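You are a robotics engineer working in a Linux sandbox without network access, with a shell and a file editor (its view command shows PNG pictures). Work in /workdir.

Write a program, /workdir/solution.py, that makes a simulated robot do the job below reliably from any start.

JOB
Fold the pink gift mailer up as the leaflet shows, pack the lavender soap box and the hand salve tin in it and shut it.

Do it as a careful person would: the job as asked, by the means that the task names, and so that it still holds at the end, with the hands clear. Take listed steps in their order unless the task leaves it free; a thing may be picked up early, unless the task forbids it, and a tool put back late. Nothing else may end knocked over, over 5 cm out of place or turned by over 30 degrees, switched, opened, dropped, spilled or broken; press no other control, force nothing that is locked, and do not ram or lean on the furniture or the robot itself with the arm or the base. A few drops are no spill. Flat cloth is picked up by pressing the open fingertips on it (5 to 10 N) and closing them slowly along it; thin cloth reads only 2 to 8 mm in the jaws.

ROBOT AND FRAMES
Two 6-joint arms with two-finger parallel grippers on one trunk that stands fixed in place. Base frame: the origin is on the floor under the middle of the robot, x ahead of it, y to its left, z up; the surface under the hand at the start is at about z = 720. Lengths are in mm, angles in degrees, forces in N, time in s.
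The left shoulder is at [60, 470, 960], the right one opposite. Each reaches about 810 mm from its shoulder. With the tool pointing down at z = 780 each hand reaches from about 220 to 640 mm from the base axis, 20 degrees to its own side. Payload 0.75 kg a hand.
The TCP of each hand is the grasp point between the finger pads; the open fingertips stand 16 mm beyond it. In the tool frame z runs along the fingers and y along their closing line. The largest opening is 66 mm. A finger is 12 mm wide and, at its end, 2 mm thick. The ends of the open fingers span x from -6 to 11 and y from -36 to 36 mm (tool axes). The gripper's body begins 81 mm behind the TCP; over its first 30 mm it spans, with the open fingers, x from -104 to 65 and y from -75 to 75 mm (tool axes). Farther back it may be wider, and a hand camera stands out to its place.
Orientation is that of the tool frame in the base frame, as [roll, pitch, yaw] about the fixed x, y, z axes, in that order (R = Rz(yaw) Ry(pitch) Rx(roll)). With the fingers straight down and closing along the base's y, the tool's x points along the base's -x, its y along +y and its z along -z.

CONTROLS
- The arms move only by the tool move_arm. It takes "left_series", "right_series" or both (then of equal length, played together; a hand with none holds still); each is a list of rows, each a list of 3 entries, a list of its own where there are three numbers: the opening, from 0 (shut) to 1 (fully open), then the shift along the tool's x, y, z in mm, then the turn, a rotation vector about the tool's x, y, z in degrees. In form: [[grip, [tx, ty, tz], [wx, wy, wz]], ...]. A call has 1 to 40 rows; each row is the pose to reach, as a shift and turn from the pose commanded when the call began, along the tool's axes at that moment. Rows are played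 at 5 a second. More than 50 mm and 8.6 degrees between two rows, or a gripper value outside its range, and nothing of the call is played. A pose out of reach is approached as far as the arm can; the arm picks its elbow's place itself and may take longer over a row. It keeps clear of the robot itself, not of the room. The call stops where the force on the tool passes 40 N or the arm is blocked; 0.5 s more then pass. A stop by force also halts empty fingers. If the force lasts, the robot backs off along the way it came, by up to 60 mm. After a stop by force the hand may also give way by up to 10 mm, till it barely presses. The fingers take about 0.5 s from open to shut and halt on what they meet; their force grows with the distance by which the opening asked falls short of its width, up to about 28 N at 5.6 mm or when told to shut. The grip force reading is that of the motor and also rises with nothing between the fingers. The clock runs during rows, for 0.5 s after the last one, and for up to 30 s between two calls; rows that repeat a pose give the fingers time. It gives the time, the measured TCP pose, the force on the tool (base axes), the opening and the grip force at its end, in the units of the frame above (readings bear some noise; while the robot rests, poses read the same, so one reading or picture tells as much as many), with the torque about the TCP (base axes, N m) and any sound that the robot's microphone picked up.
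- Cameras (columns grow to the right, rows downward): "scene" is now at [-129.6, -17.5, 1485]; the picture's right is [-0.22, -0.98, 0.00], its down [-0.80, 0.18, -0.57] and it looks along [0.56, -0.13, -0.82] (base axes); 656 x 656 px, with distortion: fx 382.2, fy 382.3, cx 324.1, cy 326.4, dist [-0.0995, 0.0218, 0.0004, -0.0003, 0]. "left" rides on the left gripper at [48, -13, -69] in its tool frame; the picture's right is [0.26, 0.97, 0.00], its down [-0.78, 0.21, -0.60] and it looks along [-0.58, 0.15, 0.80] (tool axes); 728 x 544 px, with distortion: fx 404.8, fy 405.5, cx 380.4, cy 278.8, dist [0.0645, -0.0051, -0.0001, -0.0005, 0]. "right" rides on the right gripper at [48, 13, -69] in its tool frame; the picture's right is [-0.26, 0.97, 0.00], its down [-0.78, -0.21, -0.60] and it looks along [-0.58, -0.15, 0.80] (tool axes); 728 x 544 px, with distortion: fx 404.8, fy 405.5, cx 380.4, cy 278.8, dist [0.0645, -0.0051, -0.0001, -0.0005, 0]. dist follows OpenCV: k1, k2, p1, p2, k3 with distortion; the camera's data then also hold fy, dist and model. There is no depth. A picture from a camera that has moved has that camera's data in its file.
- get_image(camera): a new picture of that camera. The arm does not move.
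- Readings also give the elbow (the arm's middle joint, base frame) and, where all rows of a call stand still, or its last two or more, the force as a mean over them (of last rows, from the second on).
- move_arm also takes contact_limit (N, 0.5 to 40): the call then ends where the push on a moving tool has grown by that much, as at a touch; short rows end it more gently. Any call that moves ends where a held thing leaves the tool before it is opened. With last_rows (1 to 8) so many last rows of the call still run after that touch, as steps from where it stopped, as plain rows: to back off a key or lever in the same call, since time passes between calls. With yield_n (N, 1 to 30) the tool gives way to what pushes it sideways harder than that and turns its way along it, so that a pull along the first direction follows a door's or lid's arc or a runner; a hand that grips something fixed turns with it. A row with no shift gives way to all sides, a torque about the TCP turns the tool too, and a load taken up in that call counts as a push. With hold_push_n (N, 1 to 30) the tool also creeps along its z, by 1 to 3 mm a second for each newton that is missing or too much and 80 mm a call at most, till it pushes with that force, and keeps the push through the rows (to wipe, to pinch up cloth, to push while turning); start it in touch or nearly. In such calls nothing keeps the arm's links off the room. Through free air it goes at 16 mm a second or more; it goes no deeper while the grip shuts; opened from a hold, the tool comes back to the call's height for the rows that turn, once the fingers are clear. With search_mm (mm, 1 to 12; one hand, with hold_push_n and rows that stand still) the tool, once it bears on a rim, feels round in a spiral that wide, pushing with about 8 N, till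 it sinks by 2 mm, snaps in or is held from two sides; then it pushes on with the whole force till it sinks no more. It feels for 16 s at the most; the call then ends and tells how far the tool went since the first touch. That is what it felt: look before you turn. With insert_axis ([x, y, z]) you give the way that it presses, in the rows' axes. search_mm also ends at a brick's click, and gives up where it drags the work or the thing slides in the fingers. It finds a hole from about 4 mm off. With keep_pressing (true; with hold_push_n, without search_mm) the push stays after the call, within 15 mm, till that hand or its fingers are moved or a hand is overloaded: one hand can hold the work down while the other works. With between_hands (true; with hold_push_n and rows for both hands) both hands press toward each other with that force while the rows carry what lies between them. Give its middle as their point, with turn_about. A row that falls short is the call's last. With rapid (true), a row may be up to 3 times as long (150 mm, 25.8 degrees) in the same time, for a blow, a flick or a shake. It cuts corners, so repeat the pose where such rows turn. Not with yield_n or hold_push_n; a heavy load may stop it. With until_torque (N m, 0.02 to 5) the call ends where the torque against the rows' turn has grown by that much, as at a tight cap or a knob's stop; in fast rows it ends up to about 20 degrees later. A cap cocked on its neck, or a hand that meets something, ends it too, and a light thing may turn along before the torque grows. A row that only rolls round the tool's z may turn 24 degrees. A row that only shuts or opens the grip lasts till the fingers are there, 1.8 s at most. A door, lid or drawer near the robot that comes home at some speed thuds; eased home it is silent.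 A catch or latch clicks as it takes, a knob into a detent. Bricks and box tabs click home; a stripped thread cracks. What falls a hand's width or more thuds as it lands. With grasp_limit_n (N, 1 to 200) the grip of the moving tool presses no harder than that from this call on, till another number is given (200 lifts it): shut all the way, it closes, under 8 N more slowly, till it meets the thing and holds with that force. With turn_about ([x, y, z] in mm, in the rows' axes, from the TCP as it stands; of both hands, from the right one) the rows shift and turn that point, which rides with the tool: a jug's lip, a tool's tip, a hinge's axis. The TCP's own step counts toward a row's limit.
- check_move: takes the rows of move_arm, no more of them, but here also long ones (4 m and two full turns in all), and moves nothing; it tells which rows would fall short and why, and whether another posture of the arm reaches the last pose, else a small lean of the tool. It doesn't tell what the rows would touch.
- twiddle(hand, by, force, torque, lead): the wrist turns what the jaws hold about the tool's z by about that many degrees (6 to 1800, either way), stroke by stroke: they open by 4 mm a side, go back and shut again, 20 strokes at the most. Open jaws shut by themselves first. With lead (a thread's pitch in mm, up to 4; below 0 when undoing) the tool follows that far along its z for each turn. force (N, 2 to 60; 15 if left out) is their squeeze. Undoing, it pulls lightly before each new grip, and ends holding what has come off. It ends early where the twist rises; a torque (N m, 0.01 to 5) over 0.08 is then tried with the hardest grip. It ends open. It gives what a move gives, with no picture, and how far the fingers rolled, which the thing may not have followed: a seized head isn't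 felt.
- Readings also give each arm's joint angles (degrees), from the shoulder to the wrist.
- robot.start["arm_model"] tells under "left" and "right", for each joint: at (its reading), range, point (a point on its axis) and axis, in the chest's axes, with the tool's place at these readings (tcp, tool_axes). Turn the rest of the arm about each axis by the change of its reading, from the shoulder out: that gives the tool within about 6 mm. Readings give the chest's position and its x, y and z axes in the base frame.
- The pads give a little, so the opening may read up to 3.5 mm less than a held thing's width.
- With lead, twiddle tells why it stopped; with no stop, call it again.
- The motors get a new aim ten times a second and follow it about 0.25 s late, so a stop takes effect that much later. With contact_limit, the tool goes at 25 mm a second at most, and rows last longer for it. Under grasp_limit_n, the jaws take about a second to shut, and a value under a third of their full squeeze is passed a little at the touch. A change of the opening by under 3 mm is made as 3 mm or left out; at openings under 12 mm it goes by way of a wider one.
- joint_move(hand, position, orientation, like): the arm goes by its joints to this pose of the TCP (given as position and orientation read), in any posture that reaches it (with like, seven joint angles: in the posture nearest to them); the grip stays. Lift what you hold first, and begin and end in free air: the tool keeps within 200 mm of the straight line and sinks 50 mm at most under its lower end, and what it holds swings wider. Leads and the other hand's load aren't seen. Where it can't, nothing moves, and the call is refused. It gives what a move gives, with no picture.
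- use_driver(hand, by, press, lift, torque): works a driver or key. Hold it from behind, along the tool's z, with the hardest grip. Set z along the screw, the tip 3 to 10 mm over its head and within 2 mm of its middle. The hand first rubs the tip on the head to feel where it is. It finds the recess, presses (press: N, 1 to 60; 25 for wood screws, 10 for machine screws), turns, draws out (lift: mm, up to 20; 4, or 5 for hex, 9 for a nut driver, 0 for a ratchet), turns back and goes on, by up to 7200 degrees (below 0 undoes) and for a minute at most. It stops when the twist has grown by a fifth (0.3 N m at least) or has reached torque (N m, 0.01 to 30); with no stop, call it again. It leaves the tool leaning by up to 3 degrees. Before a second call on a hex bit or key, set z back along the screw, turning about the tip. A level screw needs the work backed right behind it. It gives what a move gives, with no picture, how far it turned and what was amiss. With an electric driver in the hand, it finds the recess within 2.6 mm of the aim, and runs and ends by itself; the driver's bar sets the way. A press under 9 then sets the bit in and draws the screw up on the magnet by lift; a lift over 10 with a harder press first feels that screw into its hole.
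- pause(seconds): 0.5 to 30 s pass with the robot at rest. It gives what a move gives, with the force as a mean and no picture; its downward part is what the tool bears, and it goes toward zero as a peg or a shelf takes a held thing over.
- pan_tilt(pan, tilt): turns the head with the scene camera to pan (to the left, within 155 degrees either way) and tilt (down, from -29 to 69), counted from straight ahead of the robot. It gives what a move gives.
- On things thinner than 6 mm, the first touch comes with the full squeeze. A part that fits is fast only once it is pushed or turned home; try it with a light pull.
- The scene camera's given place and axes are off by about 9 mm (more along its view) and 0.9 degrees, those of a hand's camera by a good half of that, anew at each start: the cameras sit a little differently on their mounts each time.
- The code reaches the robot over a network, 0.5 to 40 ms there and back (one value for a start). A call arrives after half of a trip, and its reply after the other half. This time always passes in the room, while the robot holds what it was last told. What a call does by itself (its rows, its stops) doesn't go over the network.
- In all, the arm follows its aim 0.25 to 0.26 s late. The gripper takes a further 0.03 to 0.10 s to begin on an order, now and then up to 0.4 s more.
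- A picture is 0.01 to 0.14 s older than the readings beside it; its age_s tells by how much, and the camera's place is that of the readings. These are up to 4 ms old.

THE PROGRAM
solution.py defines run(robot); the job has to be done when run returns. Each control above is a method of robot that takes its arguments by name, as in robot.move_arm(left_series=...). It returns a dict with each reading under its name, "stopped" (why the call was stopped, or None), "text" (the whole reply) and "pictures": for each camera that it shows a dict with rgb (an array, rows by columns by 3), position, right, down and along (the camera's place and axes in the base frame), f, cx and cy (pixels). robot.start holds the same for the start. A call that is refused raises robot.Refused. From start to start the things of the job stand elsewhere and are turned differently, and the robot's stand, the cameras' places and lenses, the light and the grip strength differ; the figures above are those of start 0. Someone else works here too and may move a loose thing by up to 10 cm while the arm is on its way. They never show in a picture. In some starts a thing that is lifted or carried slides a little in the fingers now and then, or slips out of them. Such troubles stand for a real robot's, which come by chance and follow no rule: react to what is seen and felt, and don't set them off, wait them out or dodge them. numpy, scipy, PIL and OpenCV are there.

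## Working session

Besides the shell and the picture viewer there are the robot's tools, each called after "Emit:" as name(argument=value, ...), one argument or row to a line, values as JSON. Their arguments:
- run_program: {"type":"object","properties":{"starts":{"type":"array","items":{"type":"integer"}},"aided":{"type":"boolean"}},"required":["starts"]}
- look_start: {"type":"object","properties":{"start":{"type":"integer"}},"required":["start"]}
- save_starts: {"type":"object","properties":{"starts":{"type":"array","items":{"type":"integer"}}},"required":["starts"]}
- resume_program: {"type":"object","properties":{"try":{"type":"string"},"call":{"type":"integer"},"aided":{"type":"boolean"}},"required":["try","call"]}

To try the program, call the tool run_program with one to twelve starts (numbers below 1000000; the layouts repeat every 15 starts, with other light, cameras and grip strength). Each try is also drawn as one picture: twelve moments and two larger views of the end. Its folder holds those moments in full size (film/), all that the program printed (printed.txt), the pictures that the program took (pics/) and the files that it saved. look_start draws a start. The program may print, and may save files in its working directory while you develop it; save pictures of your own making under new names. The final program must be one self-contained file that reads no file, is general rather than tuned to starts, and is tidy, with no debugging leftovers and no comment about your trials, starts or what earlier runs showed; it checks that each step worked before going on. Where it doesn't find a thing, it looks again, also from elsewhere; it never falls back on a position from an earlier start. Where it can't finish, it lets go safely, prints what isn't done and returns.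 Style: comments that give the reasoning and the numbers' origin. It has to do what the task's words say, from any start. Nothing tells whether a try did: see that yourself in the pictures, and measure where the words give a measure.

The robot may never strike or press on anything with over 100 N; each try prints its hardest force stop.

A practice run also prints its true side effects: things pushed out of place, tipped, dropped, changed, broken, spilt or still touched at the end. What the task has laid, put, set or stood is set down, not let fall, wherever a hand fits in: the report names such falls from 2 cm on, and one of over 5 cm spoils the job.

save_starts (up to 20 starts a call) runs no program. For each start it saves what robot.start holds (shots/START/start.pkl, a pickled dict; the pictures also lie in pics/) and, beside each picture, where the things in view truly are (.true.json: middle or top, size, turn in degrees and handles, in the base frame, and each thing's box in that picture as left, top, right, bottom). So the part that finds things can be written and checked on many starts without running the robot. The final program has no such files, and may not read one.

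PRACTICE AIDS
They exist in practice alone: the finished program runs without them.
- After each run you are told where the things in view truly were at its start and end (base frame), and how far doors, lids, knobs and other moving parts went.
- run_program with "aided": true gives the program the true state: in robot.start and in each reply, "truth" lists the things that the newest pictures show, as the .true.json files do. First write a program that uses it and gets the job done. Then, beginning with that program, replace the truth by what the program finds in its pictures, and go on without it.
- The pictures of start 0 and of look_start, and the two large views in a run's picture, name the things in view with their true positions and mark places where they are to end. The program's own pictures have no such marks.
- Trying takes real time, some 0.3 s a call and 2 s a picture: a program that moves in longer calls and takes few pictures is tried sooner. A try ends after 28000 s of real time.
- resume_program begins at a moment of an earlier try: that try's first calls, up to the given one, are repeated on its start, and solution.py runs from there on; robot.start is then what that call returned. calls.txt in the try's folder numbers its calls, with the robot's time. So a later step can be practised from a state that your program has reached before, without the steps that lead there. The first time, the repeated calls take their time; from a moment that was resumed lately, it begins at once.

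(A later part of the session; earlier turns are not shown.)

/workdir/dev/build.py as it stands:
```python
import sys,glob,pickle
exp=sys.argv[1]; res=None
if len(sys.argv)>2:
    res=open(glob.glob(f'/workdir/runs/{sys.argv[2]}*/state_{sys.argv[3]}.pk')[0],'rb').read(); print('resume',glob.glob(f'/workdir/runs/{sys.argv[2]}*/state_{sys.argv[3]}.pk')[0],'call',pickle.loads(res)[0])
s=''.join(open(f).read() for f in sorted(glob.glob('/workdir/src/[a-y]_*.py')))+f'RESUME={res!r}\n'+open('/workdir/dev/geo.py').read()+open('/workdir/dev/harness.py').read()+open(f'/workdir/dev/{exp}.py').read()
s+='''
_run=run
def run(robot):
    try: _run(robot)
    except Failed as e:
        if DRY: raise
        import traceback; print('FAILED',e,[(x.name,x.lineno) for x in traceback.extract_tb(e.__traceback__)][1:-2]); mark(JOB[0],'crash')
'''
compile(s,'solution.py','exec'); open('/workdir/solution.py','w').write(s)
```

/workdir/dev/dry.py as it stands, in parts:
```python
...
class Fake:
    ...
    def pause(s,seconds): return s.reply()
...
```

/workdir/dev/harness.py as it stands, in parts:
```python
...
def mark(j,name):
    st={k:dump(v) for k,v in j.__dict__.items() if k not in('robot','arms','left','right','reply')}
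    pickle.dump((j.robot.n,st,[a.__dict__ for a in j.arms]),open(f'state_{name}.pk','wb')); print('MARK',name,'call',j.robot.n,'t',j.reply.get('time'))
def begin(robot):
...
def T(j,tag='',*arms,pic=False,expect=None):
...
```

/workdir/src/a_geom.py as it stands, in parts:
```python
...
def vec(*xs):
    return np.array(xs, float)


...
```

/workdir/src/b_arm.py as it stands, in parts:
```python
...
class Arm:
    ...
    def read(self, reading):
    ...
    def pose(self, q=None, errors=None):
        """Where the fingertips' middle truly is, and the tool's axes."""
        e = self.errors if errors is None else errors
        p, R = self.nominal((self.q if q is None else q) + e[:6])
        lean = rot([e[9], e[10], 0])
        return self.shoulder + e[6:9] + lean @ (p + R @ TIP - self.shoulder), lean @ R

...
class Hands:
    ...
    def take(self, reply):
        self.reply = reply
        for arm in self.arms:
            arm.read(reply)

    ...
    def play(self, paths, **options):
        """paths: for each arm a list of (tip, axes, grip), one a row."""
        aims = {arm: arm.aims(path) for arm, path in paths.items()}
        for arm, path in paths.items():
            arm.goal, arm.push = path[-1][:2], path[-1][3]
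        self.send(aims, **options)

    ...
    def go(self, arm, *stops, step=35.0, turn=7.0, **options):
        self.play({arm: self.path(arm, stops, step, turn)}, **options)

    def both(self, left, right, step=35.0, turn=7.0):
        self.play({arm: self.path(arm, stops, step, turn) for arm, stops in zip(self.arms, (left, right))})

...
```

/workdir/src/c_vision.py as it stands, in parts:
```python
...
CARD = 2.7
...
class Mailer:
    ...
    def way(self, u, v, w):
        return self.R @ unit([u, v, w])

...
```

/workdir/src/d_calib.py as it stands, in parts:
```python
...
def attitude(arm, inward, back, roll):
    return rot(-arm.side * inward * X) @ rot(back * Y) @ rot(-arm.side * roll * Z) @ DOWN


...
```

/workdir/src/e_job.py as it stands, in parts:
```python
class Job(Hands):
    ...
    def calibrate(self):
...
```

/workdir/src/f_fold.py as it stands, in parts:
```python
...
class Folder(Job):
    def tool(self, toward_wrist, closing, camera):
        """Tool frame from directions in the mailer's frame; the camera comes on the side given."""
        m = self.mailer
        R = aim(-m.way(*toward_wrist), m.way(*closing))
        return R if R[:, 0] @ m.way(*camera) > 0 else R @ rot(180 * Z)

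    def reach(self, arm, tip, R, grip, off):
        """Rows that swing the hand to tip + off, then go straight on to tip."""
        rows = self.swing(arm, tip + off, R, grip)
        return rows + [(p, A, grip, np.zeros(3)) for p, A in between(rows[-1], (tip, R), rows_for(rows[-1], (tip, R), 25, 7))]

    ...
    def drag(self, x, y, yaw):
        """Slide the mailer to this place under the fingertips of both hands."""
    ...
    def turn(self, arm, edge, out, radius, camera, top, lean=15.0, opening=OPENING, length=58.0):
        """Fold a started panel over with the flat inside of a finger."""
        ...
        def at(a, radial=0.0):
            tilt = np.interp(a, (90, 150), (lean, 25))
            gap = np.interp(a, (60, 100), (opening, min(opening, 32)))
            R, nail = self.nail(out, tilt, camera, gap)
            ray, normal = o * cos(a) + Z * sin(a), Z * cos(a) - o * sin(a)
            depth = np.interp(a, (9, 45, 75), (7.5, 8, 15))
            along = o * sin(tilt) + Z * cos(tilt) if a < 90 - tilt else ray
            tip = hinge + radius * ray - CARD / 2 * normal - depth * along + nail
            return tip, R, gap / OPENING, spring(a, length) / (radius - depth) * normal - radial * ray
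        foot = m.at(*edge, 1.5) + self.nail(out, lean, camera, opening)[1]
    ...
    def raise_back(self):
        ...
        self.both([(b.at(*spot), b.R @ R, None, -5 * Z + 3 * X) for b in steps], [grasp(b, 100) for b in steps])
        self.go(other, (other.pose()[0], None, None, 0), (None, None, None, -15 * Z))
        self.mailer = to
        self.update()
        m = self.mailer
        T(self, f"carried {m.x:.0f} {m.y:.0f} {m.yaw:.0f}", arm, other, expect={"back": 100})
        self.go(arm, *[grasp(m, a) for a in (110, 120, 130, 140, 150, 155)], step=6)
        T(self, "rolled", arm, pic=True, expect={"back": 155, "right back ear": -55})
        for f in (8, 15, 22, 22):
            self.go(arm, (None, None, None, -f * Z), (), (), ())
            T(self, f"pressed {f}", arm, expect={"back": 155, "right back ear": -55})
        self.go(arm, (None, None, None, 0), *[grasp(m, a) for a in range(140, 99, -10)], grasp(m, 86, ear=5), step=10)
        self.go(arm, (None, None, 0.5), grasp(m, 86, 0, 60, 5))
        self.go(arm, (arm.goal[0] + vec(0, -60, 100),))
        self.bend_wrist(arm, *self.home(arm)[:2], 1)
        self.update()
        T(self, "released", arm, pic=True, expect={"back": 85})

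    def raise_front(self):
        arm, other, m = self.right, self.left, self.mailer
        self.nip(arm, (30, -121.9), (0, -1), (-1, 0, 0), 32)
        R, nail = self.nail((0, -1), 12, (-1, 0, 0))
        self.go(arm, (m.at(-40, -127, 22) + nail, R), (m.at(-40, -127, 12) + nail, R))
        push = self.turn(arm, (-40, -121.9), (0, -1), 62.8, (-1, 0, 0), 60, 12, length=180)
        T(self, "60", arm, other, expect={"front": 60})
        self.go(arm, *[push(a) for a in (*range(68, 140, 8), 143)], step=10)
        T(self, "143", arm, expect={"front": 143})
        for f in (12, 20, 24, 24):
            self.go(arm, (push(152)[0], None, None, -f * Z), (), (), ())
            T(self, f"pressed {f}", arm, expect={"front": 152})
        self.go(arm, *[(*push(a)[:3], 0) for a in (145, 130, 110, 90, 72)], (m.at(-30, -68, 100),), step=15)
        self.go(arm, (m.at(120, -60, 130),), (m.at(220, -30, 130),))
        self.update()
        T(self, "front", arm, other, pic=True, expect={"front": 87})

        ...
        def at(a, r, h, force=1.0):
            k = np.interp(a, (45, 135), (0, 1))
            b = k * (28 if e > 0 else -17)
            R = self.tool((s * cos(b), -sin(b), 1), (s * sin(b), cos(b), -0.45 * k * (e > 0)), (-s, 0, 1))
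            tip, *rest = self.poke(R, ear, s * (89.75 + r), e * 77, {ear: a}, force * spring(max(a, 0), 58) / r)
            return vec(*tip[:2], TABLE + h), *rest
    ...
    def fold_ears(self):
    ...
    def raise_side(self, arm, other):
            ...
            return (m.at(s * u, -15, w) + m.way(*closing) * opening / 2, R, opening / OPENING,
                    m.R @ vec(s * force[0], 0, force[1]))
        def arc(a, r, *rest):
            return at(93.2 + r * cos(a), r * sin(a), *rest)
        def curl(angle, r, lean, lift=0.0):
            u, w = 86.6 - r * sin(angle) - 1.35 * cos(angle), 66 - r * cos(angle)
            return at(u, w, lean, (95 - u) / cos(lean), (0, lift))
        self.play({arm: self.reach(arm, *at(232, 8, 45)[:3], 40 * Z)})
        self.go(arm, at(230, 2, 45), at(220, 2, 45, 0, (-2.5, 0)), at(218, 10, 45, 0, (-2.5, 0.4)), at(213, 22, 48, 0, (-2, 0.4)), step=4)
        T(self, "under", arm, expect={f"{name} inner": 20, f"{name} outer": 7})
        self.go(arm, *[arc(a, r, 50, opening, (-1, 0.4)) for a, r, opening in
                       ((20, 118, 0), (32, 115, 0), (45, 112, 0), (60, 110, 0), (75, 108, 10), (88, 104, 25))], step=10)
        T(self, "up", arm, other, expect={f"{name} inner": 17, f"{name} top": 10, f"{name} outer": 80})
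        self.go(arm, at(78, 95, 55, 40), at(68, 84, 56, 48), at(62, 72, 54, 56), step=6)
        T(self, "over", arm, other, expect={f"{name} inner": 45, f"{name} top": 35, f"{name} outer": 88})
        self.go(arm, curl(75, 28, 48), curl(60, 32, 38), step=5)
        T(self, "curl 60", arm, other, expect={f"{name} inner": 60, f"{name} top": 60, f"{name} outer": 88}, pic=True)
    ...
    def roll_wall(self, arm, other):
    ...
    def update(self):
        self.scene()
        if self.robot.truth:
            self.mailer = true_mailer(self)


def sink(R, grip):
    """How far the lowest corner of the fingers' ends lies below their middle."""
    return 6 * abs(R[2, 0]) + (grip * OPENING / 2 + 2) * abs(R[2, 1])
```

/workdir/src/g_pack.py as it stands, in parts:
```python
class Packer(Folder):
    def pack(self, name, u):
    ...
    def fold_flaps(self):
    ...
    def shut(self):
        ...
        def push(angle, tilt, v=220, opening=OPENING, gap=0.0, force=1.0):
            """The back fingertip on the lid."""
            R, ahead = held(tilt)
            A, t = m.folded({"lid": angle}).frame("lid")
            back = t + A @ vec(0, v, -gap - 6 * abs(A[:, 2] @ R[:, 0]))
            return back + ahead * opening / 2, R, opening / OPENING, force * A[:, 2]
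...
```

```bash
cd /workdir && sed -n '/^def run/,$p' runs/021_start5/solution.py | head -12; cat runs/020_start5/printed.txt runs/021_start5/printed.txt | cut -c1-250 | head -30; for r in 051 052 053; do cat runs/${r}_start5/printed.txt | cut -c1-210; done; python3 - <<'EOF'
import json,glob
for k in range(15):
    d=json.load(open(f'/workdir/shots/{k}/pics/000_scene.true.json'))
    d=d if isinstance(d,list) else d['things']
    t={x['name']:x for x in d}
    print(k,*[(t[n]['centre'][:2],t[n]['yaw']) for n in('pink gift mailer','lavender soap box','hand salve tin') if n in t])
EOF
```

```text
def run(robot):
    j=begin(robot); 
    j.drag(295,25,-90); T(j,'dragged',*j.arms); j.update(); mark(j,'sq'); j.raise_back(); mark(j,'b1')
no view (10, 25, -55)
no view (50, -10, 30)
bad view (40, 25, 70) 0
no view (50, -10, 30)
calibrated [0.5 0.3 0.3 0.1 0.5 0.1 0.4 0.2 0.2 0.3 0.1 0.2] [-1.  -0.4  0.1  3.6 -0.2  1.1  0.2  1.8 -0.7 -0.1  0.1  1.2  3.1  2.1  0.2 -0.  -0.1] [-0.7 -0.1 -0.2  1.7  0.8  1.1 -0.2 -1.8 -0.8  0.1  0.2 -0.9 -1.3  2.2  0.5 -0.5  0.1]
301.8834291108976 -44.25427368052329 -125.36277433548575
[33] cal: | off [0. 0.] 0.0
MARK cal call 33 t 46.0
drag 296.3298536031791 23.670002769160718 -93.34473373711869 [ 4.2 -2.5  5.4] [-4.2 -5.8  8.9]
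drag 296.2732000666007 24.986501348039 -92.37163975861944 [ 4.9 -0.4  4.2] [-6.2 -1.8  8.4]
drag 296.20851444350626 24.929803588426225 -92.34649511297305 [4.9 0.2 5. ] [-5.6 -0.5  8. ]
[39] dragged: | off [10.5 4.7] -12.2 | l miss [-0 -2 0] F [ 1 3 -2] w 0 | r miss [-1 -0 -2] F [-1 2 -2] w 0
MARK sq call 39 t 56.2
drag 297.44608201559515 23.963875138163296 -90.1658480445494 [ 4.1 -3.5  4.8] [-5.4 -3.9  8.2]
[37] dragged: | off [9.3 3.5] -5.5 | l miss [ 1 -2 1] F [ 2 2 -2] w 0 | r miss [ 1 -1 -2] F [-2 3 -2] w 0
MARK sq call 38 t 54.6
[44] at edge: | off [0.6 0.5] -0.1 | r miss [-1 0 0] F [12 -3 5] w 66 f+/right back ear:-2 f+/table:0
[45] lifted: rbe=7 | off [0.5 0.7] -0.1 | r miss [-0 0 -2] F [10 2 -2] w 66 f+/right back ear:-2
[46] top: rbe=60 | off [0.5 0.7] -0.1 | r miss [ 2 0 -1] F [ 6 -1 6] w 66 f+/right back ear:-2
[47] pried: rbe=27 | off [0.5 0.7] -0.1 | r miss [ 2 -1 0] F [-4 2 -1] w 66 | l miss [0 0 1] F [-3 -3 19] w 0 f+/floor:1 f-/floor:0
[54] before: rbe=27 | off [-0. -0.2] -0.2 | r miss [ 0 -1 0] F [ 2 -1 2] w 33
[55] under: rbe=33 | off [-0. -0.2] -0.2 | r miss [ 1 0 -1] F [ 3 -3 2] w 33 f-/right back ear:-3
[56] pinched: B=4 rbe=46 | off [-0.3 0.5] -0.1 tilt 3 z 729.0 | r miss [-4 2 3] F [-5 4 -2] w 3 f-/right back ear:-5
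[57] rolled 30: B=22 rbe=37 lO=2 | off [-0.3 -0. ] -0.1 tilt 3 z 729.0 | r miss [-5 4 6] F [-7 5 -2] w 3 f-/right back ear:-5 | l miss [-1 0 1] F [-1 -8 29] w 66 f+/left inner:-2 f-/left inner:-2
[58] rolled 60: B=56 rbe=20 lfe=3 lO=3 | off [ 0.1 -0.7] -0.7 tilt 3 z 726.0 | r miss [-5 2 6] F [-5 3 1] w 2 f-/right back ear:-6 | l miss [-1 0 1] F [-1 -6 29] w 66 f+/left inner:-2 f-/left inner:-3
[59] rolled 90: B=89 rbe=5 lfe=2 lO=2 | off [ 0.2 -1. ] -0.7 tilt 2 z 725.0 | r miss [-5 -0 5] F [-4 2 2] w 2 f+/right back ear:-1 f-/right back ear:0 | l miss [-1 0 1] F [-3 -6 28] w 66 f+/left inner:-1 f-/left inner:-2
[60] rolled 118: B=118 lO=2 | off [ 0.2 -1. ] -0.7 tilt 2 z 724.0 | r miss [-5 -1 5] F [-5 1 1] w 2 f+/right back ear:-3 | l miss [-0 0 0] F [-1 -5 29] w 66 f+/left inner:-1 f-/left inner:-2
[62] released: B=53 rbe=11 | off [ 0.7 -1.9] -0.8 | r miss [ 1 -0 -2] F [-0 2 -2] w 33 | l miss [-0 0 0] F [-3 -6 29] w 66 f-/left inner:1
MARK b1 call 62 t 106.8
   press left h 1.1 slant 0.3 -> 0.1 F [-8.   4.6 27.7]
[129] nipped: rfe=84 rbe=80 lfe=86 lbe=82 rI=1 | off [0. 0.] 0.0 | r miss [1 0 0] F [ 1 -0 14] w 65 f-/right outer:0 f-/right top:0 f+/right inner:-2
[130] tilted: rT=11 rI=22 | off [0. 0.] 0.0 | r miss [ 1 1 -0] F [ 5 -1 15] w 64 f-/right back ear:-6 f-/right front ear:-7 f-/right outer:-0 f-/right top:-0 f+/right inner:-2
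   press left h 0.2 slant -4.3 -> -4.2 F [ 1.9 -0.2 14.9]
[137] held: F=79 B=77 rT=0 rI=5 | off [0. 0.] 0.0 | l miss [ 0 1 -0] F [ 0 2 15] w 0 f+/floor:1 rail/front:1
MARK rightsq call 142 t 290.5
[144] under: F=86 B=85 lid=1 rT=8 rI=16 rW=1 | off [0. 0.] 0.0 | r miss [ 5 -1 -0] F [ 6 1 -0] w 0 f+/right inner:-2
[145] up: F=85 B=82 rfe=88 rbe=87 rO=80 rT=12 | off [-0.2 0. ] 0.1 | r miss [-1 -1 1] F [ 2 -3 2] w 25 f+/right inner:0 | l miss [-0 1 -0] F [-1 0 16] w 0 f+/floor:1 f-/floor:1 rail/front:1
[146] over: rfe=90 rbe=90 rO=90 rT=52 rI=24 | off [-0.2 0. ] 0.1 | r miss [-0 2 4] F [ 2 -2 5] w 57 f-/right outer:0 f+/right inner:0 | l miss [-0 1 -0] F [-1 0 16] w 0 f+/floor:1 f-/floor:1 rail/front:1
[147] curl 60: B=82 rT=66 rI=47 | off [-0.2 0. ] 0.1 | r miss [0 4 6] F [-1 2 0] w 48 f-/right outer:1 f+/right inner:0 d405/right wing:-1 | l miss [-0 1 -0] F [-1 1 17] w 0 f+/floor:1 f-/floor:1 rail/front:1
MARK right60 call 148 t 310.8
[149] curl 45: rT=77 rI=52 | off [-3. 0.2] -0.0 | r miss [-2 3 7] F [ 3 -2 4] w 41 f+/right inner:-0
[150] curl 32: B=84 rT=85 rI=63 | off [-4. -0.1] -0.1 | r miss [-4 1 4] F [ 2 -2 4] w 35 f-/right outer:0
[151] curl 22: rT=88 rI=71 | off [-3. -0.8] -0.0 | r miss [-3 1 2] F [ 1 -1 3] w 27 f-/right outer:-0 f+/right inner:1
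MARK right22 call 151 t 315.1
   MSG 152 stopped in row 6 (right hand): the held thing left the tool; the commanded pose is now the measured one
   MSG 154 stopped in row 3 (right hand): the held thing left the tool; the commanded pose is now the measured one
[155] curl 0: rT=71 rI=109 | off [ 2. -4.1] 0.4 tilt 1 z 725.0 | r miss [ 2 -2 -1] F [-2 -0 -2] w 9 f-/right outer:-0 f-/right top:1 f+/right inner:0
[156] squeezed: | off [ 2.3 -3.6] 0.3 tilt 1 z 725.0 | r miss [ 2 -2 -0] F [-2 1 0] w 8 f-/right outer:-1 f-/right top:0 f+/right inner:-0
[158] slid: rT=78 rI=102 | off [ 3.7 -4.3] -0.0 | r miss [ 4 -3 -3] F [ 1 -2 9] w 9 f-/right outer:-0 f+/right inner:-0
[159] rolled: | off [ 3.5 -4.1] 0.3 | r miss [ 1 1 -1] F [-1 0 -2] w 20
MARK right call 159 t 327.6
   MSG 162 heard: click, click
[162] seated: F=88 rfe=90 rbe=90 lfe=85 lbe=81 rO=90 rT=95 rI=85 rW=1 | off [0.1 0.4] -0.1 tilt 2 z 725.0 | r miss [ 3 -0 -1] F [-3 3 29] w 0 f-/right outer:1 f+/right top:0 f-/right top:0 f+/right inner:0
MARK seated call 163 t 333.2
[172] nipped: B=88 | off [0.5 0.2] -0.2 | l miss [-5 3 1] F [-6 -2 20] w 57 f+/left top:1 f+/left inner:1 f-/left inner:-1
[173] tilted: lI=31 | off [0.5 0.2] -0.2 | l miss [-4 3 -0] F [-7 -3 23] w 57 f+/left back ear:1 f+/left front ear:-0 f+/left top:1 f+/left inner:1 f-/left inner:-1
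[176] held: lI=9 | off [0. 0.] 0.0 | r miss [ 0 -3 -2] F [ 3 -2 6] w 8 f-/right outer:-1 f+/right top:0 f-/right top:0 f+/right inner:-1
MARK leftsq call 181 t 382.5
[183] under: F=91 lid=1 lT=6 lI=20 lW=1 | off [0.4 0.2] 0.4 | l miss [-2 1 -2] F [-3 2 -2] w 0 f-/left inner:-2
[184] up: lfe=89 lbe=89 lO=81 lT=7 lI=19 | off [0.4 0.2] 0.4 | l miss [ 1 1 -4] F [-3 -3 1] w 25 | r miss [ 1 -2 -2] F [ 2 -1 6] w 8 d405/tuck:-0 f-/right outer:-1 f+/right top:0 f-/right top:0 f+/right inner:-
[185] over: lO=90 lT=58 lI=31 | off [0.4 0.2] 0.4 | l miss [ 0 2 -2] F [-3 -2 4] w 57 f+/left outer:0 f-/left inner:1 | r miss [ 1 -2 -2] F [ 3 -2 7] w 8 d405/tuck:0 f-/right outer:-1 f+/right top:0 f-/right to
[186] curl 60: rT=94 rI=86 lT=98 lI=25 | off [0.6 1. ] 0.4 | l miss [ 0 4 -2] F [-3 -0 -1] w 45 f+/left outer:0 f-/left inner:0 d405/left wing:-7 | r miss [ 1 -2 -2] F [ 3 -1 7] w 8 d405/tuck:0 f-/right outer:-
   MSG 187 stops so far: 1, the hardest at 41 N
   MSG 187 stopped in row 9 (right hand): the force on the tool passed its limit at 41 N (the readings are from after the stop); the commanded pose is now the measured one
FAILED a move was stopped: stopped in row 9 (right hand): the force on the tool passed its limit at 41 N (the readings are from after the stop); the commanded pose is now the measured one [('run', 1098), ('roll
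MARK crash call 188 t 403.1
[183] under: F=91 B=89 lid=1 rfe=90 lfe=85 rO=90 rT=94 rI=86 lT=6 lI=20 rW=1 | off [0.6 0.2] 0.4 | l miss [-2 1 -2] F [-3 3 -1] w 0 f-/left inner:-1
[184] up: lfe=89 lbe=89 lO=81 lW=1 | off [0.6 0.2] 0.4 | l miss [ 1 1 -4] F [-3 -3 3] w 25 f-/left inner:1 | r miss [ 1 -2 -2] F [ 3 -2 7] w 8 d405/tuck:-0 f-/right outer:-0 f+/right top:0 f-/right top:1 f+/rig
[185] over: lO=89 lT=59 lI=31 | off [0.6 0.4] 0.6 | l miss [ 0 2 -2] F [-1 -2 5] w 57 f+/left outer:0 f-/left inner:1 | r miss [ 1 -2 -2] F [ 4 -3 7] w 8 d405/tuck:0 f-/right outer:-0 f+/right top:0 f-/right to
[186] curl 60: lfe=90 lbe=90 lO=90 lT=98 lI=24 | off [0.8 1. ] 0.4 | l miss [ 1 3 -2] F [-1 -0 -0] w 47 f-/left inner:0 d405/left wing:-6 | r miss [ 1 -1 -2] F [ 4 -3 8] w 8 d405/tuck:0 f-/right outer:-0 f+/rig
MARK left60 call 187 t 402.4
[188] curl 45: rT=93 lO=89 lI=40 | off [ 9.8 -3.2] -5.5 | l miss [3 4 2] F [-1 -1 2] w 41 f-/left inner:0
[189] curl 32: lI=51 | off [ 5.8 -3.8] -5.8 | l miss [ 3 0 -3] F [-1 -1 2] w 39 d405/tuck:0 f-/left inner:-0
[190] curl 22: lI=61 | off [ 5.3 -2.9] -5.4 | l miss [ 3 1 -2] F [-3 -1 3] w 28 f-/front:-0 f+/left outer:0 f+/left top:0 f-/left inner:0
MARK left22 call 190 t 406.6
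   MSG 191 stopped in row 8 (left hand): the held thing left the tool; the commanded pose is now the measured one
[193] curl 0: lO=90 lT=80 lI=99 | off [-0.1 3.2] -1.0 | l miss [ 0 -1 -1] F [4 1 0] w 10 f+/left outer:-0 f+/left top:1 f-/left inner:0
[194] squeezed: | off [-0.1 3.3] -0.8 | l miss [-0 -1 -0] F [ 4 2 -0] w 8 f+/left outer:-1 f+/left top:0 f-/left inner:-0
[196] slid: lid=0 lT=81 | off [-0.9 2.3] -0.1 | l miss [-1 -2 -3] F [ 0 -1 8] w 9 f-/front:-2 f+/left outer:-0 f-/left inner:-0
[197] rolled: lI=98 | off [-1.9 2.3] -0.1 | l miss [ 1 -0 2] F [ 0 -1 -2] w 20
[200] seated: lT=92 lI=87 | off [0.5 0.8] 0.0 tilt 1 z 723.0 | l miss [-1 1 0] F [ 2 2 17] w 0 d405/tuck:-1 f+/left top:0 f-/left top:0 f+/left inner:1 f-/left inner:1
MARK left call 201 t 423.9
0 ([312.0, -7.0], -114.0) ([301.0, -417.0], -76.0) ([393.0, -401.0], -80.0)
1 ([300.0, -2.0], -65.0) ([330.0, -369.0], -87.0) ([423.0, -371.0], -91.0)
2 ([350.0, -28.0], -55.0) ([315.0, -350.0], -93.0) ([407.0, -362.0], -97.0)
3 ([303.0, -16.0], -66.0) ([325.0, -408.0], -46.0) ([396.0, -349.0], -50.0)
4 ([343.0, -14.0], -122.0) ([310.0, -356.0], -87.0) ([403.0, -357.0], -91.0)
5 ([302.0, -43.0], -125.0) ([311.0, -372.0], -88.0) ([404.0, -375.0], -92.0)
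6 ([354.0, 16.0], -121.0) ([346.0, -347.0], -63.0) ([431.0, -310.0], -67.0)
7 ([309.0, 9.0], -59.0) ([311.0, -385.0], -60.0) ([394.0, -344.0], -64.0)
8 ([353.0, 21.0], -128.0) ([321.0, -373.0], -96.0) ([412.0, -389.0], -100.0)
9 ([304.0, -26.0], -100.0) ([317.0, -348.0], -84.0) ([410.0, -345.0], -88.0)
10 ([335.0, 12.0], -65.0) ([337.0, -379.0], -92.0) ([430.0, -389.0], -96.0)
11 ([308.0, -51.0], -116.0) ([306.0, -375.0], -84.0) ([399.0, -371.0], -88.0)
12 ([321.0, -16.0], -89.0) ([329.0, -363.0], -86.0) ([422.0, -363.0], -90.0)
13 ([311.0, -41.0], -69.0) ([307.0, -368.0], -77.0) ([399.0, -354.0], -81.0)
14 ([345.0, -11.0], -117.0) ([314.0, -383.0], -86.0) ([407.0, -383.0], -90.0)
```

```bash
cd /workdir && python3 - <<'EOF'
s=open('src/f_fold.py').read()
s=s.replace('''            tip = hinge + radius * ray - CARD / 2 * normal - depth * along + nail
''','''            tip = hinge + radius * ray - CARD / 2 * normal - depth * along + nail + m.way(1, 0, 0) * np.interp(a, (15, 70), (0, 10))
''')
s=s.replace("self.go(arm, (m.at(-40, -127, 22) + nail, R), (m.at(-40, -127, 12) + nail, R))","self.go(arm, (m.at(-52, -127, 22) + nail, R), (m.at(-52, -127, 12) + nail, R))").replace("push = self.turn(arm, (-40, -121.9)","push = self.turn(arm, (-52, -121.9)")
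s=s.replace('''        for f in (8, 15, 22, 22):
            self.go(arm, (None, None, None, -f * Z), (), (), ())
            T(self, f"pressed {f}", arm, expect={"back": 155, "right back ear": -55})
''','''        self.go(arm, (None, None, None, -18 * Z), ())
        self.take(self.robot.pause(seconds=12))
        T(self, "pressed", arm, expect={"back": 155, "right back ear": -55})
''')
s=s.replace('''        for f in (12, 20, 24, 24):
            self.go(arm, (push(152)[0], None, None, -f * Z), (), (), ())
            T(self, f"pressed {f}", arm, expect={"front": 152})
''','''        self.go(arm, (push(152)[0], None, None, -15 * Z), ())
        self.take(self.robot.pause(seconds=10))
        T(self, "pressed", arm, expect={"front": 152})
''')
s=s.replace("at(213, 22, 48, 0, (-2, 0.4))","at(215, 23, 48, 0, (-2, 0.4))")
open('src/f_fold.py','w').write(s)
EOF
cat > dev/e30.py <<'EOF'
def run(robot):
    j=begin(robot); L,R=j.arms
    j.calibrate(); j.update(); mark(j,'cal')
    for k in range(2):
        j.drag(295,25,-90); j.update(); m=j.mailer; print('at',m.x,m.y,m.yaw)
        if np.hypot(m.x-295,m.y-25)<14 and abs(m.yaw+90)<6: break
    mark(j,'sq')
    j.raise_back(); mark(j,'back')
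    j.raise_front(); mark(j,'front')
    j.fold_ears(); mark(j,'ears')
    j.roll_wall(R,L); mark(j,'right')
    j.roll_wall(L,R); mark(j,'left')
    j.go(j.left,(j.left.goal[0]+vec(0,150,30),))
    j.update()
    j.pack('lavender soap box',-26); j.update()
    j.pack('hand salve tin',31); j.update(); mark(j,'packed')
    j.fold_flaps(); mark(j,'flaps')
    j.shut(); j.go(j.right,(j.right.goal[0]+vec(0,-150,40),))
    j.update(); print({k:j.mailer.folds[k] for k in('tuck','left wing','right wing','lid')})
EOF
python3 dev/build.py e30
```

```text
(no output)
```

Emit:
run_program(
  starts=[2],
  aided=true,
)

```text
start 2: the program ran to its end; ended at 163 s after 82 calls; force stops 0; side effects: gift mailer left inner is still touched; picture: runs/062_start2/film.png
truly, at the start (base frame, mm): pink gift mailer middle [350.0, -28.0, 721.0], turned -55.0 degrees; lavender soap box middle [315.0, -350.0, 733.0], turned -93.0 degrees; pink gift mailer inside top [354.0, -26.0, 723.0], turned -55.0 degrees; hand salve tin middle [407.0, -362.0, 732.0], turned -97.0 degrees; pink gift mailer back wall middle [425.0, 24.0, 721.0], turned to -0.0 degrees (shut 90.0, open 0.0); pink gift mailer left outer wall middle [279.0, 74.0, 721.0], turned to -0.0 degrees (shut 90.0, open 0.0); pink gift mailer left back ear middle [357.0, 118.0, 721.0], turned to 0.0 degrees (shut 90.0, open 0.0); pink gift mailer front wall middle [276.0, -80.0, 721.0], turned to 0.0 degrees (shut 90.0, open 0.0); pink gift mailer left wall top middle [259.0, 103.0, 721.0], turned to 0.0 degrees (shut 90.0, open 0.0); pink gift mailer left front ear middle [211.0, 16.0, 721.0], turned to -0.0 degrees (shut 90.0, open 0.0); bamboo gift tray middle [360.0, -356.0, 725.0], turned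 -97.0 degrees; pink gift mailer right outer wall middle [422.0, -131.0, 721.0], turned to -0.0 degrees (shut 90.0, open 0.0); pink gift mailer lid middle [498.0, 74.0, 721.0], turned to -0.0 degrees (shut 90.0, open 0.0); pink gift mailer right back ear middle [490.0, -73.0, 721.0], turned to 0.0 degrees (shut 90.0, open 0.0); pink gift mailer left inner wall middle [239.0, 131.0, 721.0], turned to 0.0 degrees (shut 90.0, open 0.0); pink gift mailer left lid wing middle [438.0, 161.0, 721.0], turned to 0.0 degrees (shut 90.0, open 0.0)
truly, at the end (base frame, mm): pink gift mailer middle [370.0, 7.0, 722.0], turned -78.0 degrees; lavender soap box middle [315.0, -350.0, 733.0], turned -93.0 degrees; pink gift mailer inside top [374.0, 8.0, 723.0], turned -78.0 degrees; pink gift mailer left back ear middle [412.0, 134.0, 751.0], turned to -10.3 degrees (shut 90.0, open 0.0); pink gift mailer front wall middle [283.0, -11.0, 728.0], turned to 12.3 degrees (shut 90.0, open 0.0); pink gift mailer left wall top middle [338.0, 164.0, 721.0], turned to -0.3 degrees (shut 90.0, open 0.0); pink gift mailer left front ear middle [260.0, 103.0, 729.0], turned to 1.1 degrees (shut 90.0, open 0.0); pink gift mailer left inner wall middle [331.0, 197.0, 721.0], turned to 0.5 degrees (shut 90.0, open 0.0); pink gift mailer left outer wall middle [345.0, 130.0, 722.0], turned to -0.3 degrees (shut 90.0, open 0.0); pink gift mailer left lid wing middle [418.0, 124.0, 842.0], turned to 0.0 degrees (shut 90.0, open 0.0); pink gift mailer back wall middle [431.0, 20.0, 753.0], turned to 84.7 degrees (shut 90.0, open 0.0); pink gift mailer right front ear middle [307.0, -124.0, 728.0], turned to 1.1 degrees (shut 90.0, open 0.0); pink gift mailer lid middle [439.0, 21.0, 842.0], turned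 to -0.2 degrees (shut 90.0, open 0.0); pink gift mailer right outer wall middle [396.0, -115.0, 722.0], turned to 0.1 degrees (shut 90.0, open 0.0); pink gift mailer right back ear middle [458.0, -93.0, 751.0], turned to -9.0 degrees (shut 90.0, open 0.0); pink gift mailer right wall top middle [403.0, -149.0, 722.0], turned to 0.1 degrees (shut 90.0, open 0.0)
truly, parts that move: pink gift mailer back wall turns from 90 (shut) to 0 (open) degrees: -0 at the start, -0 to 146 on the way, 84.7 at the end; pink gift mailer left outer wall turns from 90 (shut) to 0 (open) degrees: -0 at the start, -5.3 to 1.1 on the way, -0.3 at the end; pink gift mailer left back ear turns from 90 (shut) to 0 (open) degrees: 0 at the start, -23.1 to 0.2 on the way, -10.3 at the end; pink gift mailer front wall turns from 90 (shut) to 0 (open) degrees: 0 at the start, 0 to 34.5 on the way, 12.3 at the end; pink gift mailer left wall top turns from 90 (shut) to 0 (open) degrees: 0 at the start, -0.4 to 1.6 on the way, -0.3 at the end; pink gift mailer left front ear turns from 90 (shut) to 0 (open) degrees: -0 at the start, -0 to 1.4 on the way, 1.1 at the end; pink gift mailer right outer wall turns from 90 (shut) to 0 (open) degrees: -0 at the start, -0.1 to 1 on the way, 0.1 at the end; pink gift mailer lid turns from 90 (shut) to 0 (open) degrees: -0 at the start, -0.2 to -0 on the way, -0.2 at the end
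no view (10, 25, -55)
no view (50, -10, 30)
no view (10, 25, -55)
no view (50, -10, 30)
calibrated [0.3 0.1 0.1 0.1 0.2 0.3 0.3 0.2 0.1 0.1 0.2 0.2] [-0.2  0.6  0.   0.7  0.3 -0.   0.8 -1.2  0.5  0.  -0.6  3.9 -3.3  0.5  0.4 -0.6  0. ] [ 0.7  0.1  0.1 -2.6  0.   0.6 -0.8  1.2 -0.3 -0.3 -0.3  2.5  1.   4.5  0.3 -0.4  0. ]
MARK cal call 31 t 42.3
drag 295.0586198701888 26.382116753746 -91.22232890956546 [-1.1 -2.9  4.8] [4.7 1.2 2.8]
at 311.3870640531155 21.37957584589604 -81.93125437781227
drag 296.66319267823536 26.451933903029087 -90.71687219670949 [-0.2 -2.7  6.1] [4.6 1.  3.3]
at 303.7717483433061 26.98866360001892 -87.35230475770683
MARK sq call 41 t 58.1
[45] nipped: | off [-5.3 -2.5] -0.4 | r miss [-3 -4 -0] F [-2 0 12] w 64 f+/back:-0 f-/right back ear:-2 f-/table:1
[46] tilted: rbe=11 | off [-4.7 -2.6] -0.3 | r miss [-4 -4 -3] F [ 1 -2 12] w 54 f+/back:-0
   press left h 0.6 slant 5.8 -> 5.7 F [-0.1 -1.3 13.2]
[55] under: rbe=24 | off [0. 0.] 0.0 | r miss [-5 -3 2] F [ 1 -1 -3] w 33 f-/right back ear:-1
[56] in: rbe=33 | off [0. 0.2] 0.2 | r miss [ 3 2 -2] F [ 3 -3 2] w 33 f-/right back ear:-2
[57] pinched: B=7 rbe=50 | off [ 0.4 -0. ] 0.5 | r miss [-1 2 -4] F [-6 6 -2] w 2 f+/right back ear:-1 f-/right back ear:0 | l miss [ 0 -0 -0] F [ 1 -1 15] w 0 f+/floor:1 f-/floor:1
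   press left h 0.6 slant 0.1 -> 0.1 F [-4.4 -0.4 23.6]
[66] carried 374 5 -77: B=98 rbe=12 lfe=1 | off [0. 0.] 0.0 tilt 1 z 723.0 | r miss [-7 -5 -1] F [-3 -3 2] w 2 f+/right back ear:-2 f-/right back ear:1 | l miss [ 1 -1 -1] F [ 3 -1 13] w 66 f-/left inner:-1
[67] rolled: B=143 rbe=-54 lbe=-12 | off [-1.3 -5.2] -1.4 | r miss [1 2 2] F [-3 6 -2] w 3 f+/right back ear:-1 f-/right back ear:-1
[69] pressed: B=146 rbe=-51 lbe=-23 rO=1 lO=-3 lI=2 | off [-1.3 -5.2] -1.4 tilt 1 z 723.0 | r miss [ 2 0 -0] F [-3 5 14] w 3 f+/right back ear:0 f-/right back ear:-1
[74] released: B=86 rbe=-9 lbe=-10 lO=-0 lI=0 | off [0. 0.] 0.0 | r miss [ 2 1 -7] F [-0 2 -1] w 33
MARK back call 74 t 140.4
[78] nipped: F=2 rfe=1 | off [0.1 0.5] 0.0 | r miss [ 1 -0 -0] F [ 0 -1 12] w 65 f+/floor:-0 f-/front:-2 f-/table:0
[79] tilted: F=34 | off [0.2 1.1] 0.2 | r miss [ 2 -1 -1] F [ 5 -7 16] w 60 f+/floor:-0 f+/front:-0 f-/front:-2
   MSG 81 right hand out of reach, approached as far as the arm can: row 4 (row 4: the arm would meet the robot's body; short by 10.0 mm and 0.0 degrees)
FAILED a move was stopped: out of reach [('run', 1241), ('raise_front', 785), ('go', 290)]
MARK crash call 82 t 163.4
```

```bash
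cd /workdir && cat > dev/e31.py <<'EOF'
def run(robot):
    j=begin(robot); L,R=j.arms
    j.drag(330,15,-90); j.update()
    for name,N,ff,step,d in (('shut',7,2.5,6,70),('shut',14,6,6,-70),('open',7,2.5,6,70),('open',14,6,6,-70),('up',7,2.5,6,70),('up',14,6,6,-70),('open',7,2.5,2,70)):
        m=j.mailer
        tools={a:dict(shut=attitude(a,25,10,0),open=j.tool((-0.68*a.side,0,0.73),(0,1,0),(-a.side,0,-1)),up=attitude(a,0,0,0))[name] for a in j.arms}
        g=1.0 if name=='open' else 0.0
        tip=lambda a,l=0: m.at(-140*a.side,0,CARD+sink(tools[a],g)+l)
        j.play({a:j.reach(a,tip(a,6),tools[a],g,vec(0,0,30)) for a in j.arms})
        j.both(*[[(tip(a),),(None,None,None,-N*Z)] for a in j.arms],step=3)
        p0={a:a.pose()[0] for a in j.arms}; F0=[a.force for a in j.arms]
        j.both(*[[(tip(a)+d/2*X,None,None,-N*Z+ff*np.sign(d)*X)] for a in j.arms],step=step); F1=[a.force for a in j.arms]
        j.both(*[[(tip(a)+d*X,)] for a in j.arms],step=step); F2=[a.force for a in j.arms]
        p1={a:a.pose()[0] for a in j.arms}
        j.both(*[[(a.pose()[0],None,None,0),(a.pose()[0]+25*Z,)] for a in j.arms])
        j.both(*[[(a.goal[0]+vec(0,60*a.side,30),)] for a in j.arms])
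        j.update(); n=j.mailer
        print(name,N,step,'finger',*[(p1[a]-p0[a]).round() for a in j.arms],'card',*[(n.at(-140*a.side,0)-m.at(-140*a.side,0))[:2].round() for a in j.arms],'F',*[f.round() for f in F0+F1+F2])
EOF
python3 dev/build.py e31 062 cal
```

```text
resume /workdir/runs/062_start2/state_cal.pk call 31
```

Emit:
resume_program(
  try="runs/062_start2",
  call=31,
  aided=true,
)

```text
start 2: the program ran to its end; ended at 130 s after 54 calls; force stops 0; side effects: none; picture: runs/063_start2/film.png
truly, at the start (base frame, mm): pink gift mailer middle [350.0, -28.0, 721.0], turned -55.0 degrees; lavender soap box middle [315.0, -350.0, 733.0], turned -93.0 degrees; pink gift mailer inside top [354.0, -26.0, 723.0], turned -55.0 degrees; hand salve tin middle [407.0, -362.0, 732.0], turned -97.0 degrees; pink gift mailer back wall middle [425.0, 24.0, 721.0], turned to -0.0 degrees (shut 90.0, open 0.0); pink gift mailer left outer wall middle [279.0, 74.0, 721.0], turned to -0.0 degrees (shut 90.0, open 0.0); pink gift mailer left back ear middle [357.0, 118.0, 721.0], turned to 0.0 degrees (shut 90.0, open 0.0); pink gift mailer front wall middle [276.0, -80.0, 721.0], turned to 0.0 degrees (shut 90.0, open 0.0); pink gift mailer left wall top middle [259.0, 103.0, 721.0], turned to 0.0 degrees (shut 90.0, open 0.0); pink gift mailer left front ear middle [211.0, 16.0, 721.0], turned to -0.0 degrees (shut 90.0, open 0.0); bamboo gift tray middle [360.0, -356.0, 725.0], turned -97.0 degrees; pink gift mailer right outer wall middle [422.0, -131.0, 721.0], turned to -0.0 degrees (shut 90.0, open 0.0); pink gift mailer lid middle [498.0, 74.0, 721.0], turned to -0.0 degrees (shut 90.0, open 0.0); pink gift mailer right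 back ear middle [490.0, -73.0, 721.0], turned to 0.0 degrees (shut 90.0, open 0.0); pink gift mailer left inner wall middle [239.0, 131.0, 721.0], turned to 0.0 degrees (shut 90.0, open 0.0); pink gift mailer left lid wing middle [438.0, 161.0, 721.0], turned to 0.0 degrees (shut 90.0, open 0.0)
truly, at the end (base frame, mm): pink gift mailer middle [396.0, 8.0, 722.0], turned -82.0 degrees; lavender soap box middle [315.0, -350.0, 733.0], turned -93.0 degrees; pink gift mailer inside top [400.0, 9.0, 723.0], turned -82.0 degrees; hand salve tin middle [407.0, -362.0, 732.0], turned -97.0 degrees; pink gift mailer right inner wall middle [422.0, -184.0, 722.0], turned to -0.0 degrees (shut 90.0, open 0.0); pink gift mailer left inner wall middle [370.0, 200.0, 722.0], turned to -0.0 degrees (shut 90.0, open 0.0); pink gift mailer right wall top middle [418.0, -150.0, 722.0], turned to 0.3 degrees (shut 90.0, open 0.0); pink gift mailer left wall top middle [374.0, 166.0, 722.0], turned to 0.4 degrees (shut 90.0, open 0.0); pink gift mailer right outer wall middle [413.0, -116.0, 722.0], turned to -0.0 degrees (shut 90.0, open 0.0); pink gift mailer left outer wall middle [379.0, 132.0, 722.0], turned to -0.0 degrees (shut 90.0, open 0.0); pink gift mailer left back ear middle [469.0, 135.0, 722.0], turned to 0.0 degrees (shut 90.0, open 0.0); pink gift mailer right front ear middle [324.0, -119.0, 722.0], turned to 0.0 degrees (shut 90.0, open 0.0); pink gift mailer right back ear middle [500.0, -95.0, 722.0], turned to 0.0 degrees (shut 90.0, open 0.0); pink gift mailer left front ear middle [292.0, 111.0, 722.0], turned to 0.0 degrees (shut 90.0, open 0.0); bamboo gift tray middle [360.0, -356.0, 725.0], turned -97.0 degrees; pink gift mailer left lid wing middle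 [560.0, 137.0, 722.0], turned to 0.0 degrees (shut 90.0, open 0.0)
truly, parts that move: pink gift mailer back wall turns from 90 (shut) to 0 (open) degrees: -0 at the start, -0 to -0 on the way, -0 at the end; pink gift mailer left outer wall turns from 90 (shut) to 0 (open) degrees: -0 at the start, -0 to -0 on the way, -0 at the end; pink gift mailer left back ear turns from 90 (shut) to 0 (open) degrees: 0 at the start, 0 to 0 on the way, 0 at the end; pink gift mailer front wall turns from 90 (shut) to 0 (open) degrees: 0 at the start, 0 to 0 on the way, 0 at the end; pink gift mailer left wall top turns from 90 (shut) to 0 (open) degrees: 0 at the start, 0 to 0.4 on the way, 0.4 at the end; pink gift mailer left front ear turns from 90 (shut) to 0 (open) degrees: -0 at the start, -0 to -0 on the way, 0 at the end; pink gift mailer right outer wall turns from 90 (shut) to 0 (open) degrees: -0 at the start, -0 to -0 on the way, -0 at the end; pink gift mailer lid turns from 90 (shut) to 0 (open) degrees: -0 at the start, -0 to -0 on the way, -0 at the end
drag 329.47877999266024 16.519056066271038 -90.30292208657316 [-6.7 -0.5 10.5] [3.4 0.1 3.8]
shut 7 6 finger [71.  2. -0.] [72. -3.  0.] card [60. -0.] [61. -0.] F [-1.  1.  8.] [-0. -2. 10.] [-5.  0.  8.] [-6. -2.  8.] [-8.  3. 10.] [-7. -2.  9.]
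shut 14 6 finger [-73.   2.   1.] [-73.  -5.   0.] card [-65.  -1.] [-65.  -1.] F [-0.  1. 15.] [-1.  1. 15.] [ 7.  2. 14.] [ 8. -1. 13.] [ 8.  2. 14.] [ 8. -2. 14.]
open 7 6 finger [68. -1. -0.] [71. -3.  0.] card [63. -2.] [63. -2.] F [-2.  2. 10.] [-2. -4. 13.] [-6.  1. 14.] [-5. -0. 10.] [-7.  1. 12.] [-6. -2. 12.]
open 14 6 finger [-67.   2.   1.] [-66.  -3.   0.] card [-62.   0.] [-62.   0.] F [-3.  2. 18.] [-4. -4. 19.] [10.  0. 16.] [10. -2. 15.] [10.  2. 18.] [ 9. -2. 16.]
up 7 6 finger [68.  1. -0.] [71. -2. -0.] card [64. -1.] [66. -1.] F [-0.  3.  7.] [-2. -2. 10.] [-4.  0.  8.] [-6. -2.  9.] [-7.  2.  9.] [-8. -3. 10.]
up 14 6 finger [-74.  -1.   0.] [-75.  -2.   0.] card [-70.  -2.] [-70.  -2.] F [-1.  2. 15.] [ 1.  1. 13.] [ 7.  0. 14.] [ 9.  1. 13.] [ 8. -1. 14.] [ 8.  0. 13.]
open 7 2 finger [69. -1. -0.] [71. -2. -0.] card [68. -1.] [68. -1.] F [-3. -0. 10.] [-2. -1. 11.] [-9.  3. 14.] [-7. -2. 12.] [-9.  2. 15.] [-7. -1. 11.]
```

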